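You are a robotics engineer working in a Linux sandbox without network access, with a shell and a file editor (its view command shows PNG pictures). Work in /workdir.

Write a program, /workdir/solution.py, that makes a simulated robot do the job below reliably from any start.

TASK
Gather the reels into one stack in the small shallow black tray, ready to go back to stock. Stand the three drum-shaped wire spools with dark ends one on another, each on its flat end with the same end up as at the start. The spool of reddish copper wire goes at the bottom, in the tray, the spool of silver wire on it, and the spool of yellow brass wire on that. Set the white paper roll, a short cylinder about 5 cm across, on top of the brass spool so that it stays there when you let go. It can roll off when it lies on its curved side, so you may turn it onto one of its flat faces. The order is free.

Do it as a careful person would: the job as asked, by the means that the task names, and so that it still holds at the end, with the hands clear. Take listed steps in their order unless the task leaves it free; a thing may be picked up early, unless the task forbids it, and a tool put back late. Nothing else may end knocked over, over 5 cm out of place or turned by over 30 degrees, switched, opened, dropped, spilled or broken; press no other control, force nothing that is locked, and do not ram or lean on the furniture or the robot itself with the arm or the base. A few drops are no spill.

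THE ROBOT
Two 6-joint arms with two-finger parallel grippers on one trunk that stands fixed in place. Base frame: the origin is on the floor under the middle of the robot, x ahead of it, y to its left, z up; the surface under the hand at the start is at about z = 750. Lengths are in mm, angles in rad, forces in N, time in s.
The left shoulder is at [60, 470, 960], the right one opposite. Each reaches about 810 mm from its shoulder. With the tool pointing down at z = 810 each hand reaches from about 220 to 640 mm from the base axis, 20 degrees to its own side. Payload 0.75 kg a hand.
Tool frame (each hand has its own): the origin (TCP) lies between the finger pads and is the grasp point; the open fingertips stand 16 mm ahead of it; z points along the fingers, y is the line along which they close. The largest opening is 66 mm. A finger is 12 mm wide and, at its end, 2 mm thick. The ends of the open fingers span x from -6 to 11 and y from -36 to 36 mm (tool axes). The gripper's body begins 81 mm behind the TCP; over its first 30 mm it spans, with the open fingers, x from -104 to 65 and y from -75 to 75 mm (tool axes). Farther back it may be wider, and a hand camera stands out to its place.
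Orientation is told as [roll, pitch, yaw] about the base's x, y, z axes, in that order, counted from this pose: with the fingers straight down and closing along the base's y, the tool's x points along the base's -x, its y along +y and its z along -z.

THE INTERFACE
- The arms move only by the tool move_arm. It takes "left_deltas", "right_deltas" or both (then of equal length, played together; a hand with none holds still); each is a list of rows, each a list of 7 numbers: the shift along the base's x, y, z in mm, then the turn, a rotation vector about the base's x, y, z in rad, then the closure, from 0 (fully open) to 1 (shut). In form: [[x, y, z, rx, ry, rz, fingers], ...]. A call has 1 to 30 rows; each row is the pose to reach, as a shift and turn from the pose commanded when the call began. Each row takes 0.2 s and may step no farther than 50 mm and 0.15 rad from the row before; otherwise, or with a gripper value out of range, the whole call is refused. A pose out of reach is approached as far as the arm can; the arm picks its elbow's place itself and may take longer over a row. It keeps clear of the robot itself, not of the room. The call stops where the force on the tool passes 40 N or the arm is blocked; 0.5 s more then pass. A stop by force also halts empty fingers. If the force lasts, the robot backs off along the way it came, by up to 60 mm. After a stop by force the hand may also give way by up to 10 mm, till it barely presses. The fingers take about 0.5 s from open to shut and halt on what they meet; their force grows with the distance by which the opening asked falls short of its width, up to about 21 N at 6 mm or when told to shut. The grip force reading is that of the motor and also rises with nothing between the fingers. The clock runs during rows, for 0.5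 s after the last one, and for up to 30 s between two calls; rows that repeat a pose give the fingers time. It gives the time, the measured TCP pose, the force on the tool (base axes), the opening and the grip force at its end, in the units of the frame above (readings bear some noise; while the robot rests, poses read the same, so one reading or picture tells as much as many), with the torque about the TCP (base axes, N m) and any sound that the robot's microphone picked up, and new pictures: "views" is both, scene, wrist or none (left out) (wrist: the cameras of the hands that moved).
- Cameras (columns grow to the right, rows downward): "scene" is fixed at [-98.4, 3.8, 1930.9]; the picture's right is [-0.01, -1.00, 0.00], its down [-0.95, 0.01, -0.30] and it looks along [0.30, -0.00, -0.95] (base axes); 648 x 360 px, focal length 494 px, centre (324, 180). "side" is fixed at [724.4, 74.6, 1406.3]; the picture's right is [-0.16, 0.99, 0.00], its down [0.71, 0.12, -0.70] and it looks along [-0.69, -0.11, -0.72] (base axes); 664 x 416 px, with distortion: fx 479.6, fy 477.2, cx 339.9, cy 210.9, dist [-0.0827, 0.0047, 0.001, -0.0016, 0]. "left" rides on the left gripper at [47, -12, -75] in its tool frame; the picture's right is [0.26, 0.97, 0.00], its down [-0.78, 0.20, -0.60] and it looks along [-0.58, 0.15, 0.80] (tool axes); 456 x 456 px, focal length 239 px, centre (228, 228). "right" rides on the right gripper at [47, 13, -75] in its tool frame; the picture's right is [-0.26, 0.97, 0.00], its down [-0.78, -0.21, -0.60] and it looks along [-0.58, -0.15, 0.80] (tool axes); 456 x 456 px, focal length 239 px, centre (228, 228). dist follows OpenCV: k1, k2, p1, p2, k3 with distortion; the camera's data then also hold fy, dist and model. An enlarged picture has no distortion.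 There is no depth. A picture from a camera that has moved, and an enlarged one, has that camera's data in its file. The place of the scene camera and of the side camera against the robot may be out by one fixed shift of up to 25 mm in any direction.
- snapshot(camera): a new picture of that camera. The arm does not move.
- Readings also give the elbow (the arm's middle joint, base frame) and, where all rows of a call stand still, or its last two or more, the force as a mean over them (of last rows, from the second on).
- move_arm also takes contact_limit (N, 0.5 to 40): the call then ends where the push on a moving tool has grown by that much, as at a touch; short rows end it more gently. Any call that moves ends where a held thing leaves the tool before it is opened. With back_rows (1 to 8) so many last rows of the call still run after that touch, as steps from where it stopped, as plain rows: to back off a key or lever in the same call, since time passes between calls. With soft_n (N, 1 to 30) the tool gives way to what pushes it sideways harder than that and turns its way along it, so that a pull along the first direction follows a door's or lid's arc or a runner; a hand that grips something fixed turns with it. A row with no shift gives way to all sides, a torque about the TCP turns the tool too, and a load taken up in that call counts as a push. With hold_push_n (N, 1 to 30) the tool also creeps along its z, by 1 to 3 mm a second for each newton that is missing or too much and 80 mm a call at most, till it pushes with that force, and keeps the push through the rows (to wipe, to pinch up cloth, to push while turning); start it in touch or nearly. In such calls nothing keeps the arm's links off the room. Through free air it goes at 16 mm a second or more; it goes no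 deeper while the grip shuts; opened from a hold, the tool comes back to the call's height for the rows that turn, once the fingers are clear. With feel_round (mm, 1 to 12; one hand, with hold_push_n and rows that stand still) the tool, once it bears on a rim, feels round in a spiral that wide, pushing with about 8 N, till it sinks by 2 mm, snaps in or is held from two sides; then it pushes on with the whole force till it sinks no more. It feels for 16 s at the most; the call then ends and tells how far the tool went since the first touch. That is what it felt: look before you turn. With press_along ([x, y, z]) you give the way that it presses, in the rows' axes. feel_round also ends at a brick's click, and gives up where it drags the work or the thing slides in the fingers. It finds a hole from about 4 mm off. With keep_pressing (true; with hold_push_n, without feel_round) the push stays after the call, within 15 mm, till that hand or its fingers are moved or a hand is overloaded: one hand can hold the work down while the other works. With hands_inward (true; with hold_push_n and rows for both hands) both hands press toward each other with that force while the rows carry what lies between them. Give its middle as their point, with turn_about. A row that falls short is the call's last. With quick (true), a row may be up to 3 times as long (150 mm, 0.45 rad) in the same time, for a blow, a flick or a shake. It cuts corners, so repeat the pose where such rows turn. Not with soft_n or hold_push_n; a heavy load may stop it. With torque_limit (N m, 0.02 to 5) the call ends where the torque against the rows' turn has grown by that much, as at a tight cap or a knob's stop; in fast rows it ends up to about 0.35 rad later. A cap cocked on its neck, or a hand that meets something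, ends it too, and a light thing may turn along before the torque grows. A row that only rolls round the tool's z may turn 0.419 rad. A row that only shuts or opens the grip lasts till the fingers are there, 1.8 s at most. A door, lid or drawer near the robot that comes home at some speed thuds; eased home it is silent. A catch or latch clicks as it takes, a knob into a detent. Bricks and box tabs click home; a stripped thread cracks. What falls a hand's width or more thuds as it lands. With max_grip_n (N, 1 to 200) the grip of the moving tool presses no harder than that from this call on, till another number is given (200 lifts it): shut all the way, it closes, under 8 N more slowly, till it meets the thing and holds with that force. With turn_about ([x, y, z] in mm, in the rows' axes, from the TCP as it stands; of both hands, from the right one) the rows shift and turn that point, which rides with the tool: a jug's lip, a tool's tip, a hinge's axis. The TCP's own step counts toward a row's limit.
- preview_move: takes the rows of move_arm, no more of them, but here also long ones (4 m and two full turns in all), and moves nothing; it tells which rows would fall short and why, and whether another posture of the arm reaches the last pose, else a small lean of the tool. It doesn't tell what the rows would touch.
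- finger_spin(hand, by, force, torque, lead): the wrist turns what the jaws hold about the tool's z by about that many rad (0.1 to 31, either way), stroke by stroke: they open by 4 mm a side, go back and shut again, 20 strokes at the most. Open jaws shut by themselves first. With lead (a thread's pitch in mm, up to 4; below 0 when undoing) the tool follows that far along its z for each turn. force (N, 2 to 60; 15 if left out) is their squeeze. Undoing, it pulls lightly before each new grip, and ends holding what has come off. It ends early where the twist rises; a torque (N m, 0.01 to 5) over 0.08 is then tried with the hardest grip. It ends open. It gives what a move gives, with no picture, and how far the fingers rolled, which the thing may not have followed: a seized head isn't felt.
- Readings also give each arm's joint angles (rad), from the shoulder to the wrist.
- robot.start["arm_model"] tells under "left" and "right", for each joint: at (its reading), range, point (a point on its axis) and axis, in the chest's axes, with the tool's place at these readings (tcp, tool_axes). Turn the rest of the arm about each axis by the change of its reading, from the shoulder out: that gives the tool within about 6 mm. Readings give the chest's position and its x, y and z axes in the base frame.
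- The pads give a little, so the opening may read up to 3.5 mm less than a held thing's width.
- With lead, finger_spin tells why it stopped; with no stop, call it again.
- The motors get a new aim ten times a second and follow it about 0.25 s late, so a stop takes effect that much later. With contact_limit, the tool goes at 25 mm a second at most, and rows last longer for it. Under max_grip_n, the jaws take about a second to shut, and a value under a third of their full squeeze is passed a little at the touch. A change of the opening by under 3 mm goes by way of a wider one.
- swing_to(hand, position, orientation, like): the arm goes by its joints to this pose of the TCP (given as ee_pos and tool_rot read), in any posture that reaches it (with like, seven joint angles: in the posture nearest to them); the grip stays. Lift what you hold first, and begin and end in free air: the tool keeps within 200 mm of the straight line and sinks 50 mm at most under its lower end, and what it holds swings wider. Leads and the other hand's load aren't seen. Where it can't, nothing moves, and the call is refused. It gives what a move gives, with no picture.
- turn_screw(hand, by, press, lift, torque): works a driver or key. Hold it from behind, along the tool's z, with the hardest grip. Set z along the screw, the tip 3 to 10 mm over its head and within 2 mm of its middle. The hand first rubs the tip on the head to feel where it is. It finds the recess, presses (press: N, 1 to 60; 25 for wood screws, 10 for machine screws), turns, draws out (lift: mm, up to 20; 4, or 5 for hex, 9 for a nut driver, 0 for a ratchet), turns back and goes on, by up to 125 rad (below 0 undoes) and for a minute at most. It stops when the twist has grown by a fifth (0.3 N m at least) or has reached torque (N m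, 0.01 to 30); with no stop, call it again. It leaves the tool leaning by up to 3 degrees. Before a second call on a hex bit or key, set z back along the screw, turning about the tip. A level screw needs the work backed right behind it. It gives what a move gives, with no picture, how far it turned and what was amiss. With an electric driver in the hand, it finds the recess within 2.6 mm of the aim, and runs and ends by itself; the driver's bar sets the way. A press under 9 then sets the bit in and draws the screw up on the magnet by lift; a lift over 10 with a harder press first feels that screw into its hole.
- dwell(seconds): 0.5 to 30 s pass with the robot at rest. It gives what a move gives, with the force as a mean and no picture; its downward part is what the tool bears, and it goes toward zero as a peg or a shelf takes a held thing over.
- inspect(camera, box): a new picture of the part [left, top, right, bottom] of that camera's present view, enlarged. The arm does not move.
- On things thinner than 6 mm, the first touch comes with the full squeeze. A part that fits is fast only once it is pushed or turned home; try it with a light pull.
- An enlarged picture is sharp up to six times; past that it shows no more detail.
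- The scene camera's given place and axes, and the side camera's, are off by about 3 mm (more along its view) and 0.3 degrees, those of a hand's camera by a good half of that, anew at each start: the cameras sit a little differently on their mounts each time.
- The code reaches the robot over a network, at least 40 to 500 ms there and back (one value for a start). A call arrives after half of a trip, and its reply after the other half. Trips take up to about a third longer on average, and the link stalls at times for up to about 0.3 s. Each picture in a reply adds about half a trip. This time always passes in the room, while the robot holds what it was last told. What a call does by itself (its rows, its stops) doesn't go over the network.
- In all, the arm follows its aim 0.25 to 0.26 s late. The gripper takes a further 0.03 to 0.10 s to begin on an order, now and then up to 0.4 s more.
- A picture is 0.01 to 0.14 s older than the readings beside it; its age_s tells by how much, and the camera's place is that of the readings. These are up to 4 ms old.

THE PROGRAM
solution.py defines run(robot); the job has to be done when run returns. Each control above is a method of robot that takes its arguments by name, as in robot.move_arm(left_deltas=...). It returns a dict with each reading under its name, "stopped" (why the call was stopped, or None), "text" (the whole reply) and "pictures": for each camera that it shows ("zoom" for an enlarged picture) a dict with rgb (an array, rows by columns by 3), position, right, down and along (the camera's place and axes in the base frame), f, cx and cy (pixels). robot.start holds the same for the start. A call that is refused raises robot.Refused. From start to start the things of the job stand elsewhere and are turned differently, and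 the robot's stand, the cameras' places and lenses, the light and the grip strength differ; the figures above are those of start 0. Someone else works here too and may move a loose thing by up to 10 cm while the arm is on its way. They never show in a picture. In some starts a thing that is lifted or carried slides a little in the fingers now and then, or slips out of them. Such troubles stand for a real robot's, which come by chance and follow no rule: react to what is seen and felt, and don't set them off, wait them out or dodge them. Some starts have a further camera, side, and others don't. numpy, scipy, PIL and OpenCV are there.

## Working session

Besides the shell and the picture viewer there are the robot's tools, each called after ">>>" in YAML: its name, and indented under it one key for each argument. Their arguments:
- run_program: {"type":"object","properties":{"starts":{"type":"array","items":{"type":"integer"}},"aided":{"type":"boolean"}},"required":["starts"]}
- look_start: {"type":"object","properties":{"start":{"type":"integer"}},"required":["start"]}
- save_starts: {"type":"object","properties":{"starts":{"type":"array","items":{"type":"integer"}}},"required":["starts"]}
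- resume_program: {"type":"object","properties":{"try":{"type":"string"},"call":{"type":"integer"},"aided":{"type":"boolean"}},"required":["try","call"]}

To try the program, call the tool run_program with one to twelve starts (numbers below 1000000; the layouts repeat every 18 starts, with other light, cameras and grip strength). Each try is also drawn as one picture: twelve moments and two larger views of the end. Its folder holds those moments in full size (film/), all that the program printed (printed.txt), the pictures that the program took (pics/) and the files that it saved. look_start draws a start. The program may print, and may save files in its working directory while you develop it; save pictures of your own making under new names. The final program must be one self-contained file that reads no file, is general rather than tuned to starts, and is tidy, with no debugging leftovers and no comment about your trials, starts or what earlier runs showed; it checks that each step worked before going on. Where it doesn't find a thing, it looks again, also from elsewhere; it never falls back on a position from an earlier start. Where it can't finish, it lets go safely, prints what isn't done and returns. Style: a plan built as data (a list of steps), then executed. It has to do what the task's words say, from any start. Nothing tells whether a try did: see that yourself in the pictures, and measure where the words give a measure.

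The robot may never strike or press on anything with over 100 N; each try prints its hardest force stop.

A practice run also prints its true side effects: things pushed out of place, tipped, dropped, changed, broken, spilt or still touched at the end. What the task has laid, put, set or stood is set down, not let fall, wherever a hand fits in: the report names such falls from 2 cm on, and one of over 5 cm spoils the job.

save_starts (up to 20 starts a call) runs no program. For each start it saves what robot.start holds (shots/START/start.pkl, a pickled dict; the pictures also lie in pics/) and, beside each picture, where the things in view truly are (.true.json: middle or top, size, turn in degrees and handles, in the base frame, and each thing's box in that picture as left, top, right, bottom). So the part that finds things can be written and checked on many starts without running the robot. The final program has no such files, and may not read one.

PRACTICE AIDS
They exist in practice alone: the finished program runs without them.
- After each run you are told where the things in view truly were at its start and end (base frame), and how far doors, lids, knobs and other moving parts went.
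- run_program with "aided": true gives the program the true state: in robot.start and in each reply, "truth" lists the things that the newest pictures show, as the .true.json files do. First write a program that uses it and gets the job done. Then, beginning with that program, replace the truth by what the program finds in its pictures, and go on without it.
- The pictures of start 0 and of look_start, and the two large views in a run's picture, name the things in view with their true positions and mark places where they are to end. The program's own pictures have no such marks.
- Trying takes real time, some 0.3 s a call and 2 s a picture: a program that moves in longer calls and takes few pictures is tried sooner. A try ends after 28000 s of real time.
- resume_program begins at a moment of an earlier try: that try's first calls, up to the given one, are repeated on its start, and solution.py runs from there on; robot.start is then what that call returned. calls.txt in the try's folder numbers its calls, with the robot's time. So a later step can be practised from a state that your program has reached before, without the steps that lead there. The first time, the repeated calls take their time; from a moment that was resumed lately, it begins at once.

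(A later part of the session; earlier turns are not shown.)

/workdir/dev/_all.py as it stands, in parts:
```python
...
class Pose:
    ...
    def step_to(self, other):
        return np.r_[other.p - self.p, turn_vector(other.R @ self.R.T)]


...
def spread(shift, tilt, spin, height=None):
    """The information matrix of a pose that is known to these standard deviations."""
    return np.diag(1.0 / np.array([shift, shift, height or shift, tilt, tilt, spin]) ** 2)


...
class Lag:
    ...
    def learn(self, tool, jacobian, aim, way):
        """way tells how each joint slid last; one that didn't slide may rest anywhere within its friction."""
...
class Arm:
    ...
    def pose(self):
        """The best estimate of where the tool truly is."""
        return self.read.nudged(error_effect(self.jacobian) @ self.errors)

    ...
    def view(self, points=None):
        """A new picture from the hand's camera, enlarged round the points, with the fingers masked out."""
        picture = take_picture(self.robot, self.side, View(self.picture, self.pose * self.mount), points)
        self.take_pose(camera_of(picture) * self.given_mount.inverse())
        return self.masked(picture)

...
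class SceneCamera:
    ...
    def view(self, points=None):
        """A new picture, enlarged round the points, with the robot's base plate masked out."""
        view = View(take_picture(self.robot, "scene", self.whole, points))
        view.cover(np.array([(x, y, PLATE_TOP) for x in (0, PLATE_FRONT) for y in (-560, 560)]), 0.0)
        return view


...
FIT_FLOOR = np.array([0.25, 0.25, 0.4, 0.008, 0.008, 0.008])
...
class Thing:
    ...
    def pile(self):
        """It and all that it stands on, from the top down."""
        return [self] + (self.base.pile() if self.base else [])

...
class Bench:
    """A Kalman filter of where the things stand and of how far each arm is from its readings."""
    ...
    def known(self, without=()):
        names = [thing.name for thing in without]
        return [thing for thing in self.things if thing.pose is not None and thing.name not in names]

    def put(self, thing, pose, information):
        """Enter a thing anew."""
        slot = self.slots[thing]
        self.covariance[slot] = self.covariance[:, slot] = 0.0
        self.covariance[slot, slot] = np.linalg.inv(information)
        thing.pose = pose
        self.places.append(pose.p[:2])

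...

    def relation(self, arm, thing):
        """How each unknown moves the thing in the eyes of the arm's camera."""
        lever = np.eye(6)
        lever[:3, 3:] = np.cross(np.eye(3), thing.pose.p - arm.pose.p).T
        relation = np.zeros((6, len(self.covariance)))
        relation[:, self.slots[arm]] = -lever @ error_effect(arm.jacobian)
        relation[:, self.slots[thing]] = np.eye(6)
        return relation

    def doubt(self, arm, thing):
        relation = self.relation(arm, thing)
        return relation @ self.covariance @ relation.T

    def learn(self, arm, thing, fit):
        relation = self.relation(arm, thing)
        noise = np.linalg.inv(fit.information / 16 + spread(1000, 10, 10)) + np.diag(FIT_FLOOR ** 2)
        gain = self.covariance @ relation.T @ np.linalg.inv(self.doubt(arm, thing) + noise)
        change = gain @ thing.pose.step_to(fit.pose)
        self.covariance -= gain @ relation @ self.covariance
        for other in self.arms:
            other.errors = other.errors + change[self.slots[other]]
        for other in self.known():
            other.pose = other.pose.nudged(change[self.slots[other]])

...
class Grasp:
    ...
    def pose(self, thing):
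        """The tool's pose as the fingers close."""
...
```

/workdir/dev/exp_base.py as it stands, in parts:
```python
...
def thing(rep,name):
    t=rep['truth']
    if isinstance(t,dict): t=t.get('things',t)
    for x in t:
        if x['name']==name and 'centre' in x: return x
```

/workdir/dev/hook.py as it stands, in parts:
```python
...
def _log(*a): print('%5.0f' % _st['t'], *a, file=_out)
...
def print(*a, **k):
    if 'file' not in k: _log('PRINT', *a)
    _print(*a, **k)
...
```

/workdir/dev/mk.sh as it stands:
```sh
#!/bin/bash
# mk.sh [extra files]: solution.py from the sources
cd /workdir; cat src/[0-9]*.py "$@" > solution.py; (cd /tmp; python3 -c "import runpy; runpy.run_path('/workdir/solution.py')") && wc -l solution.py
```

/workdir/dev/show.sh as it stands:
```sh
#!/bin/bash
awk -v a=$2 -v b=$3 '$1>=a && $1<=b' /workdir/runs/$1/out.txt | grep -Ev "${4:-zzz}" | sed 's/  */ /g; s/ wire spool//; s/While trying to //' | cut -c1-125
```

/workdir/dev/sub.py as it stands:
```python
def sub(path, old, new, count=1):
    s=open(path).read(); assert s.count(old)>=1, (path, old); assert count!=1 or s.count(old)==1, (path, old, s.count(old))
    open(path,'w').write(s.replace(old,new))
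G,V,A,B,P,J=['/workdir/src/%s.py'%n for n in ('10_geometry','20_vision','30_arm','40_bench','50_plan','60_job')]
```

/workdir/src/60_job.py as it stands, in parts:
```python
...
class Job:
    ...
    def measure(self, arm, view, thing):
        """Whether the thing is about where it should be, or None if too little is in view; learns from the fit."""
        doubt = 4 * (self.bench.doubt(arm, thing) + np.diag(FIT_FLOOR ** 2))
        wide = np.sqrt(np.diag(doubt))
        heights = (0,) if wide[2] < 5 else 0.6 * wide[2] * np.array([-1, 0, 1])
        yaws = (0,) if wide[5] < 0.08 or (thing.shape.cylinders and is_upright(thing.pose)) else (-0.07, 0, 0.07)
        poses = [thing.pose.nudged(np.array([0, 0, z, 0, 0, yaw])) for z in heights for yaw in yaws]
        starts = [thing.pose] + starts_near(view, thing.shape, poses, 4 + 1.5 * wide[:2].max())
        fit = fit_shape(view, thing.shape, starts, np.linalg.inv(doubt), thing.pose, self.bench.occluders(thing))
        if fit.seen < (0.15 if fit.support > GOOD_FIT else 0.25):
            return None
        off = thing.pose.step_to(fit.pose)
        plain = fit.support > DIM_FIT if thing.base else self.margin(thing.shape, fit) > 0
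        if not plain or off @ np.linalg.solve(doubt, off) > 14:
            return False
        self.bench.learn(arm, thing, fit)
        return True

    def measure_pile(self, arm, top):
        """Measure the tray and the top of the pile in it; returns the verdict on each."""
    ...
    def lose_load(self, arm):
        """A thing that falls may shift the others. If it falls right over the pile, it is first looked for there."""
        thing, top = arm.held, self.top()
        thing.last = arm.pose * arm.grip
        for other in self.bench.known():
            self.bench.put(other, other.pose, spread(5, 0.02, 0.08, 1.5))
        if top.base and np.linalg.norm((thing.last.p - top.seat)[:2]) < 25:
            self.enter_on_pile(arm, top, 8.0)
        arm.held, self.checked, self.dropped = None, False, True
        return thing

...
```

```bash
cd /workdir; cat > dev/an60.py <<'E'
import re,glob,sys,numpy as np
R=[]
for d in sorted(sum((glob.glob('/workdir/runs/'+g) for g in sys.argv[1:]),[])):
    for l in open(d+'/out.txt'):
        m=re.match(r'\s*(\d+)\s+v(\d+) measure +(\w+) +sup (\S+) seen (\S+) d \[(.*?)\] \[(.*?)\] sd \[(.*?)\]',l)
        if m and float(m[4])>(.64 if m[3]=='Tray' else .42) and float(m[5])>.15:
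            dd,rr,sd=[np.array(m[k].split(),float) for k in (6,7,8)]
            R.append((np.hypot(*(dd/sd)[:2]),np.hypot(*dd[:2]),abs(dd[2]/sd[2]),d[-11:],m[2],m[3],m[4],m[5],dd,rr,sd))
a=np.array([r[:3] for r in R]); print(len(R)); print(np.percentile(a,[50,90,99,99.9,100],axis=0).round(1))
for r in sorted(R,key=lambda r:-r[0])[:14]: print('%.1f'%r[0],*r[3:])
print()
for r in sorted(R,key=lambda r:-r[1])[:8]: print('%.1f'%r[1],*r[3:])
E
python3 dev/an60.py '011*' '016*' '017_start55' '010*'; dev/show.sh 017_start55 70 84 "creep|measure_grip|fit_held|approach|calibr"; echo; dev/show.sh 017_start55 176 198 "creep|measure_grip|approach|calibr"
```

```text
917
[[ 0.3  1.   0.2]
 [ 1.2  4.   0.6]
 [ 3.5 17.   1.3]
 [ 7.1 27.   2.8]
 [ 7.8 27.6  2.9]]
7.8 017_start55 032 Spool 0.55 0.86 [ 7.3 -8.2 -1.2] [ 0.3 -0.2 -0. ] [1.3 1.5 2.1]
7.1 011_start32 042 Spool 0.67 0.81 [16.9  5.2  0.1] [-0.6  1.   6.9] [2.6 1.9 2.6]
5.2 017_start55 027 Spool 0.85 1.00 [-21.9  11.1   0.4] [ 0.4  0.4 -3.2] [4.7 4.7 3.2]
4.9 011_start30 043 Spool 0.63 0.79 [ 0.5 10.7  0.2] [-0.3  0.2  0.8] [2.6 2.2 2.4]
4.4 011_start34 046 Spool 0.65 0.43 [-3.5 -3.2  0.6] [-0.  -0.5 -0.5] [1.  1.2 1.7]
4.4 017_start55 020 Tray 0.82 0.54 [ 23.9 -12.4  -0.4] [-0.4 -0.9 -0.3] [6.1 6.3 4.8]
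4.0 017_start55 063 Spool 0.43 0.77 [ 1.6 -6.5 -1. ] [-1.   1.2  1. ] [1.3 1.7 2.2]
3.7 017_start55 057 Spool 0.50 1.00 [-13.6 -24.    2.6] [-1.  -0.5 -4.6] [7.6 7.4 5.9]
3.6 017_start55 077 Spool 0.46 0.75 [1.8 4.  1.7] [-1.   0.7  1.3] [1.  1.3 2.1]
3.5 011_start37 042 Spool 0.71 0.85 [-2.9 -5.2 -2.6] [ 0.2  0.9 -1. ] [2.2 1.6 2. ]
3.3 017_start55 058 Spool 0.78 1.00 [14.9 13.1  4.6] [3.5 0.2 5.6] [5.7 6.5 4.2]
3.2 017_start55 031 Tray 0.98 0.34 [ 11.3 -10.7  -0.4] [-0.4 -0.7 -0.4] [4.9 4.7 4.6]
3.0 010_start22 059 Spool 0.58 0.67 [-1.8  2.4  1.5] [-1.7  0.1 -1. ] [1.  1.  2.5]
3.0 017_start55 050 Spool 0.49 0.58 [18.3 -9.4 -2.2] [-0.1  1.   6.6] [6.6 8.5 5.5]

27.6 017_start55 057 Spool 0.50 1.00 [-13.6 -24.    2.6] [-1.  -0.5 -4.6] [7.6 7.4 5.9]
26.9 017_start55 020 Tray 0.82 0.54 [ 23.9 -12.4  -0.4] [-0.4 -0.9 -0.3] [6.1 6.3 4.8]
24.6 017_start55 027 Spool 0.85 1.00 [-21.9  11.1   0.4] [ 0.4  0.4 -3.2] [4.7 4.7 3.2]
23.5 010_start24 013 Spool 0.82 0.88 [23.5 -0.4  2.1] [0.6 1.5 3.4] [15.4 11.   5.1]
20.8 010_start29 012 Spool 0.78 1.00 [20.7 -2.1  2.7] [ 0.4 -0.4  0.2] [14.9 11.9  4.9]
20.6 017_start55 050 Spool 0.49 0.58 [18.3 -9.4 -2.2] [-0.1  1.   6.6] [6.6 8.5 5.5]
19.8 017_start55 058 Spool 0.78 1.00 [14.9 13.1  4.6] [3.5 0.2 5.6] [5.7 6.5 4.2]
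19.2 011_start37 037 Spool 0.80 0.99 [19.2 -1.2  1.3] [ 1.5 -0.6  5.3] [11.5 14.7  8.7]
 70 lower z off -2.3 gap 66.0 F [-5.4, -14.6, 4.4]
 72 TRUTH copper [220.0, -11.0, 763.0] 102.0 0
 72 set_fingers gap 56.0 grip 27.2 at [204.2 -5.8 772.1]
 74 TRUTH copper [219.0, -13.0, 782.0] 102.0 1
 74 FORCED SHIFT copper spool [-27 14 0]
 74 set_on right yaw 3.07 tilt 0.30 tip 0.0 tray
 81 TRUTH copper [297.0, -14.0, 799.0] 13.0 0

 177 v046 measure Spool sup 0.78 seen 1.00 d [0.4 -1.1 -0.4] [0.9 1.3 -0.9] sd [2.1 1.9 2.2]
 182 lower z off -0.1 gap 66.0 F [-0.4, 0.8, 4.8]
 184 TRUTH brass [315.0, 157.0, 763.0] -117.0 0
 184 set_fingers gap 56.2 grip 27.0 at [304.1 157.3 774.1]
 186 TRUTH brass [314.0, 157.0, 787.0] -117.0 0
 186 v047 fit_held Spool sup 0.73 seen 0.82 d [-0.4 0.6 0.3] [0.4 0.9 -0.0] sd [2.1 3.5 4.0]
 186 set_on left yaw -2.10 tilt 0.30 tip 0.0 silver spool
 191 TRUTH brass [437.0, 44.0, 888.0] -71.0 2
 191 travel l to [428 43 888] off [0.8 1.3 8.3] 0.8deg gap 56.2
 191 v048 fit_held Spool sup 0.71 seen 0.79 d [-0.1 0.2 0.0] [-0.0 0.1 -0.0] sd [1.3 3.9 4.0]
 191 v049 measure Tray sup 0.43 seen 0.24 d [18.4 0.3 4.8] [-1.1 -2.8 -4.6] sd [6.9 9.3 5.4]
 191 v050 measure Spool sup 0.49 seen 0.58 d [18.3 -9.4 -2.2] [-0.1 1.0 6.6] sd [6.6 8.5 5.5]
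 196 TRUTH brass [386.0, -8.0, 856.0] -66.0 4
 196 travel l to [364 -6 856] off [0.8 0.1 5.8] 0.5deg gap 56.2
 197 TRUTH brass [385.0, -8.0, 838.0] -66.0 4
 197 v051 fit_held Spool sup 0.71 seen 0.81 d [0.0 -0.0 -0.0] [-0.0 -0.0 -0.0] sd [1.3 3.9 4.0]
 197 v052 measure Tray sup 0.44 seen 0.40 d [2.8 -2.5 1.8] [1.8 -2.1 -8.8] sd [3.7 3.7 4.7]
 197 v053 measure Spool sup 0.31 seen 0.53 d [-5.9 -1.3 1.3] [-0.7 -0.6 0.6] sd [3.3 3.5 4.6]
 197 PRINT stand the brass spool on the silver spool: the silver spool is no longer under the brass spool.
 197 free_hands 
 197 set_down left 
```

```bash
cd /workdir; for x in "32 042" "30 043" "37 042" "34 046"; do set -- $x; t=$(grep " v$2 " runs/011_start$1/out.txt | awk '{print $1}'); dev/show.sh 011_start$1 $((t-14)) $((t+8)) "creep|measure_grip|fit_held|approach|calibr|lower"; echo; done
```

```text
 161 travel l to [366 218 845] off [0.1 0.3 -0.3] 0.3deg gap 66.1
 161 v037 measure Spool sup 0.82 seen 0.82 d [4.6 3.9 -0.2] [0.0 0.5 3.9] sd [8.3 10.9 5.6]
 164 v038 measure Spool sup 0.79 seen 1.00 d [1.6 0.6 0.0] [-0.6 -0.0 0.5] sd [1.9 2.3 2.2]
 168 set_fingers gap 56.2 grip 33.5 at [370.5 221.4 774.5]
 171 TRUTH brass [363.0, 211.0, 789.0] -131.0
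 171 set_on left yaw 0.20 tilt 0.60 tip 0.0 silver spool
 175 TRUTH brass [370.0, 23.0, 856.0] -167.0
 175 travel l to [380 31 862] off [0.0 1.8 5.8] 0.6deg gap 56.2
 175 v041 measure Tray sup 0.66 seen 0.20 d [15.6 7.5 1.2] [0.2 -0.4 1.4] sd [11.9 9.8 6.0]
 175 v042 measure Spool sup 0.67 seen 0.81 d [16.9 5.2 0.1] [-0.6 1.0 6.9] sd [2.6 1.9 2.6]
 178 TRUTH brass [368.0, 5.0, 848.0] -166.0
 178 travel l to [368 3 862] off [-2.3 3.8 -3.0] 0.3deg gap 56.2
 178 v044 measure Tray sup 0.82 seen 0.33 d [0.8 -0.7 -0.7] [0.1 0.2 1.0] sd [2.5 2.2 3.1]
 178 v045 measure Spool sup 0.67 seen 0.56 d [2.3 -2.6 -1.6] [-0.3 1.3 1.4] sd [1.8 1.5 1.9]
 182 TRUTH brass [382.0, -53.0, 852.0] -165.0
 182 travel l to [377 -51 858] off [-0.3 -0.0 6.2] 0.4deg gap 56.2
 183 TRUTH brass [381.0, -52.0, 833.0] -165.0
 183 v047 measure Tray sup 0.98 seen 0.39 d [-1.4 -0.1 0.2] [0.1 0.8 0.1] sd [3.3 3.0 3.7]
 183 v048 measure Spool sup 0.59 seen 0.63 d [-0.7 -1.7 -0.6] [-0.4 0.4 0.7] sd [1.5 1.0 1.3]

 118 travel l to [380 206 845] off [0.8 2.0 -0.1] 0.4deg gap 65.9
 118 v038 measure Spool sup 0.82 seen 0.76 d [2.7 5.5 -0.6] [0.8 0.5 1.0] sd [7.5 11.0 5.4]
 121 v039 measure Spool sup 0.77 seen 1.00 d [0.2 0.1 -0.3] [-0.2 0.2 -0.3] sd [1.8 2.1 2.1]
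 125 set_fingers gap 56.3 grip 27.4 at [383.9 209.6 774.6]
 128 TRUTH brass [379.0, 205.0, 787.0] -142.0
 128 set_on left yaw 0.20 tilt 0.60 tip 0.0 silver spool
 132 TRUTH brass [459.0, 3.0, 851.0] 168.0
 132 travel l to [465 5 861] off [-1.3 1.1 1.3] 0.3deg gap 56.3
 132 v042 measure Tray sup 0.83 seen 0.21 d [-0.5 10.5 -0.1] [-0.1 0.8 1.3] sd [12.5 10.3 6.7]
 132 v043 measure Spool sup 0.63 seen 0.79 d [0.5 10.7 0.2] [-0.3 0.2 0.8] sd [2.6 2.2 2.4]
 135 TRUTH brass [440.0, -60.0, 852.0] 170.0
 135 travel l to [444 -69 854] off [1.2 -2.4 9.8] 0.8deg gap 56.3
 136 TRUTH brass [439.0, -58.0, 831.0] 170.0
 136 v045 measure Tray sup 0.97 seen 0.35 d [1.1 -2.9 -0.2] [0.2 -0.4 -0.9] sd [3.2 3.0 3.9]
 136 v046 measure Spool sup 0.41 seen 0.63 d [-1.9 -4.6 3.2] [-0.8 0.0 -0.8] sd [1.2 1.2 1.4]
 139 TRUTH brass [440.0, -61.0, 819.0] 169.0
 140 v048 measure Tray sup 0.96 seen 0.33 d [0.7 -0.7 -0.6] [0.4 -0.1 -0.2] sd [1.6 1.4 1.9]
 140 v049 measure Spool sup 0.41 seen 0.61 d [-2.0 -2.6 2.2] [-0.9 -0.3 -0.6] sd [1.1 1.2 1.3]

 163 v038 measure Spool sup 0.78 seen 1.00 d [1.0 -0.3 -0.1] [1.1 0.4 -1.5] sd [2.1 2.4 2.4]
 168 set_fingers gap 56.2 grip 27.4 at [311.2 158.6 774.2]
 171 TRUTH brass [318.0, 155.0, 787.0] -117.0
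 171 set_on left yaw -0.01 tilt 0.45 tip 0.0 silver spool
 175 TRUTH brass [397.0, 68.0, 882.0] -138.0
 175 travel l to [388 67 885] off [-0.6 0.9 6.3] 0.4deg gap 56.2
 175 v041 measure Tray sup 0.94 seen 0.38 d [-2.1 -5.5 -2.7] [0.3 0.9 0.1] sd [7.5 6.0 5.8]
 175 v042 measure Spool sup 0.71 seen 0.85 d [-2.9 -5.2 -2.6] [0.2 0.9 -1.0] sd [2.2 1.6 2.0]
 179 TRUTH brass [396.0, -22.0, 856.0] -140.0
 179 travel l to [388 -16 857] off [1.8 1.2 10.4] 0.9deg gap 56.2
 181 TRUTH brass [394.0, -22.0, 832.0] -140.0
 181 v044 measure Tray sup 0.97 seen 0.40 d [-0.8 1.2 1.0] [-0.2 1.0 2.4] sd [3.7 3.3 4.1]
 181 v045 measure Spool sup 0.43 seen 0.62 d [-0.1 2.3 0.1] [-0.9 2.2 1.8] sd [1.4 1.0 1.4]

 133 TRUTH brass [288.0, 138.0, 763.0] 172.0
 133 set_fingers gap 56.4 grip 32.7 at [294.2 137.8 775.4]
 135 TRUTH brass [287.0, 138.0, 787.0] 172.0
 135 set_on left yaw -0.05 tilt 0.45 tip 0.0 silver spool
 140 TRUTH brass [401.0, 50.0, 880.0] 135.0
 140 travel l to [412 53 886] off [-1.8 -1.3 6.7] 0.4deg gap 56.4
 140 v042 measure Tray sup 0.88 seen 0.46 d [3.2 3.3 -0.4] [0.8 -1.2 -0.9] sd [8.2 6.0 5.8]
 140 v043 measure Spool sup 0.62 seen 0.85 d [2.3 3.6 -0.5] [0.4 -1.5 0.3] sd [1.6 2.5 2.3]
 143 TRUTH brass [382.0, -19.0, 852.0] 135.0
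 143 travel l to [389 -23 856] off [-1.4 0.6 8.1] 0.4deg gap 56.4
 144 TRUTH brass [383.0, -19.0, 831.0] 135.0
 144 v045 measure Tray sup 0.96 seen 0.36 d [-0.9 -1.9 -1.1] [0.1 -0.5 -0.6] sd [3.1 3.1 3.7]
 144 v046 measure Spool sup 0.65 seen 0.43 d [-3.5 -3.2 0.6] [-0.0 -0.5 -0.5] sd [1.0 1.2 1.7]
 147 TRUTH brass [380.0, -24.0, 831.0] 135.0
 147 v048 measure Tray sup 0.98 seen 0.35 d [1.7 0.4 -0.7] [-0.1 -0.0 -0.0] sd [1.2 1.2 1.7]
 147 v049 measure Spool sup 0.67 seen 0.46 d [0.3 0.6 1.4] [-0.2 0.4 0.4] sd [0.8 0.8 1.4]
 149 TRUTH brass [380.0, -22.0, 830.0] 135.0
 151 TRUTH brass [382.0, -24.0, 819.0] 135.0
 151 v051 measure Tray sup 0.97 seen 0.37 d [0.1 -0.3 -0.9] [-0.1 -0.2 -0.3] sd [1.2 1.2 1.7]
 151 v052 measure Spool sup 0.67 seen 0.40 d [-1.2 -0.3 0.5] [0.0 0.2 -0.1] sd [0.7 0.7 1.3]
```

```bash
cd /workdir; python3 - <<'E'
exec(open('dev/sub.py').read())
sub(J,'''        self.bench.learn(arm, thing, fit)
        return True
''','''        self.bench.learn(arm, thing, fit)
        view.camera = arm.pose * arm.mount
        return True
''')
sub(B,'''        gain = self.covariance @ relation.T @ np.linalg.inv(self.doubt(arm, thing) + noise)
        change = gain @ thing.pose.step_to(fit.pose)
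''','''        off = thing.pose.step_to(fit.pose)
        if off[:2] @ np.linalg.solve((self.doubt(arm, thing) + noise)[:2, :2], off[:2]) > 9:
            self.unsettle(thing, np.linalg.norm(off[:2]))
        gain = self.covariance @ relation.T @ np.linalg.inv(self.doubt(arm, thing) + noise)
        change = gain @ off
''')
sub(B,'''    def relation(self, arm, thing):''','''    def unsettle(self, thing, by):
        """Allow that the thing, with all that stands on it, has been pushed about so far."""
        firsts = np.array([self.slots[other].start for other in self.known() if thing in other.pile()])
        for axis in (0, 1):
            self.covariance[np.ix_(firsts + axis, firsts + axis)] += by ** 2
        self.covariance[firsts + 5, firsts + 5] += (by / 200) ** 2

    def relation(self, arm, thing):''')
sub(J,'''            self.bench.put(other, other.pose, spread(5, 0.02, 0.08, 1.5))
''','''            self.bench.unsettle(other, 4.0)
''')
E
cat >> dev/hook.py <<'E'
_learn = Bench.learn
def _learn2(self, arm, thing, fit):
    noise = np.linalg.inv(fit.information / 16 + spread(1000, 10, 10)) + np.diag(FIT_FLOOR ** 2); off = thing.pose.step_to(fit.pose); S = self.doubt(arm, thing) + noise
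    _log('      chi %s %.1f xy %.1f sup %.2f' % (thing.name[:4], off @ np.linalg.solve(S, off), off[:2] @ np.linalg.solve(S[:2, :2], off[:2]), fit.support))
    _learn(self, arm, thing, fit)
Bench.learn = _learn2
E
dev/mk.sh dev/hook.py
```

```text
1723 solution.py
```

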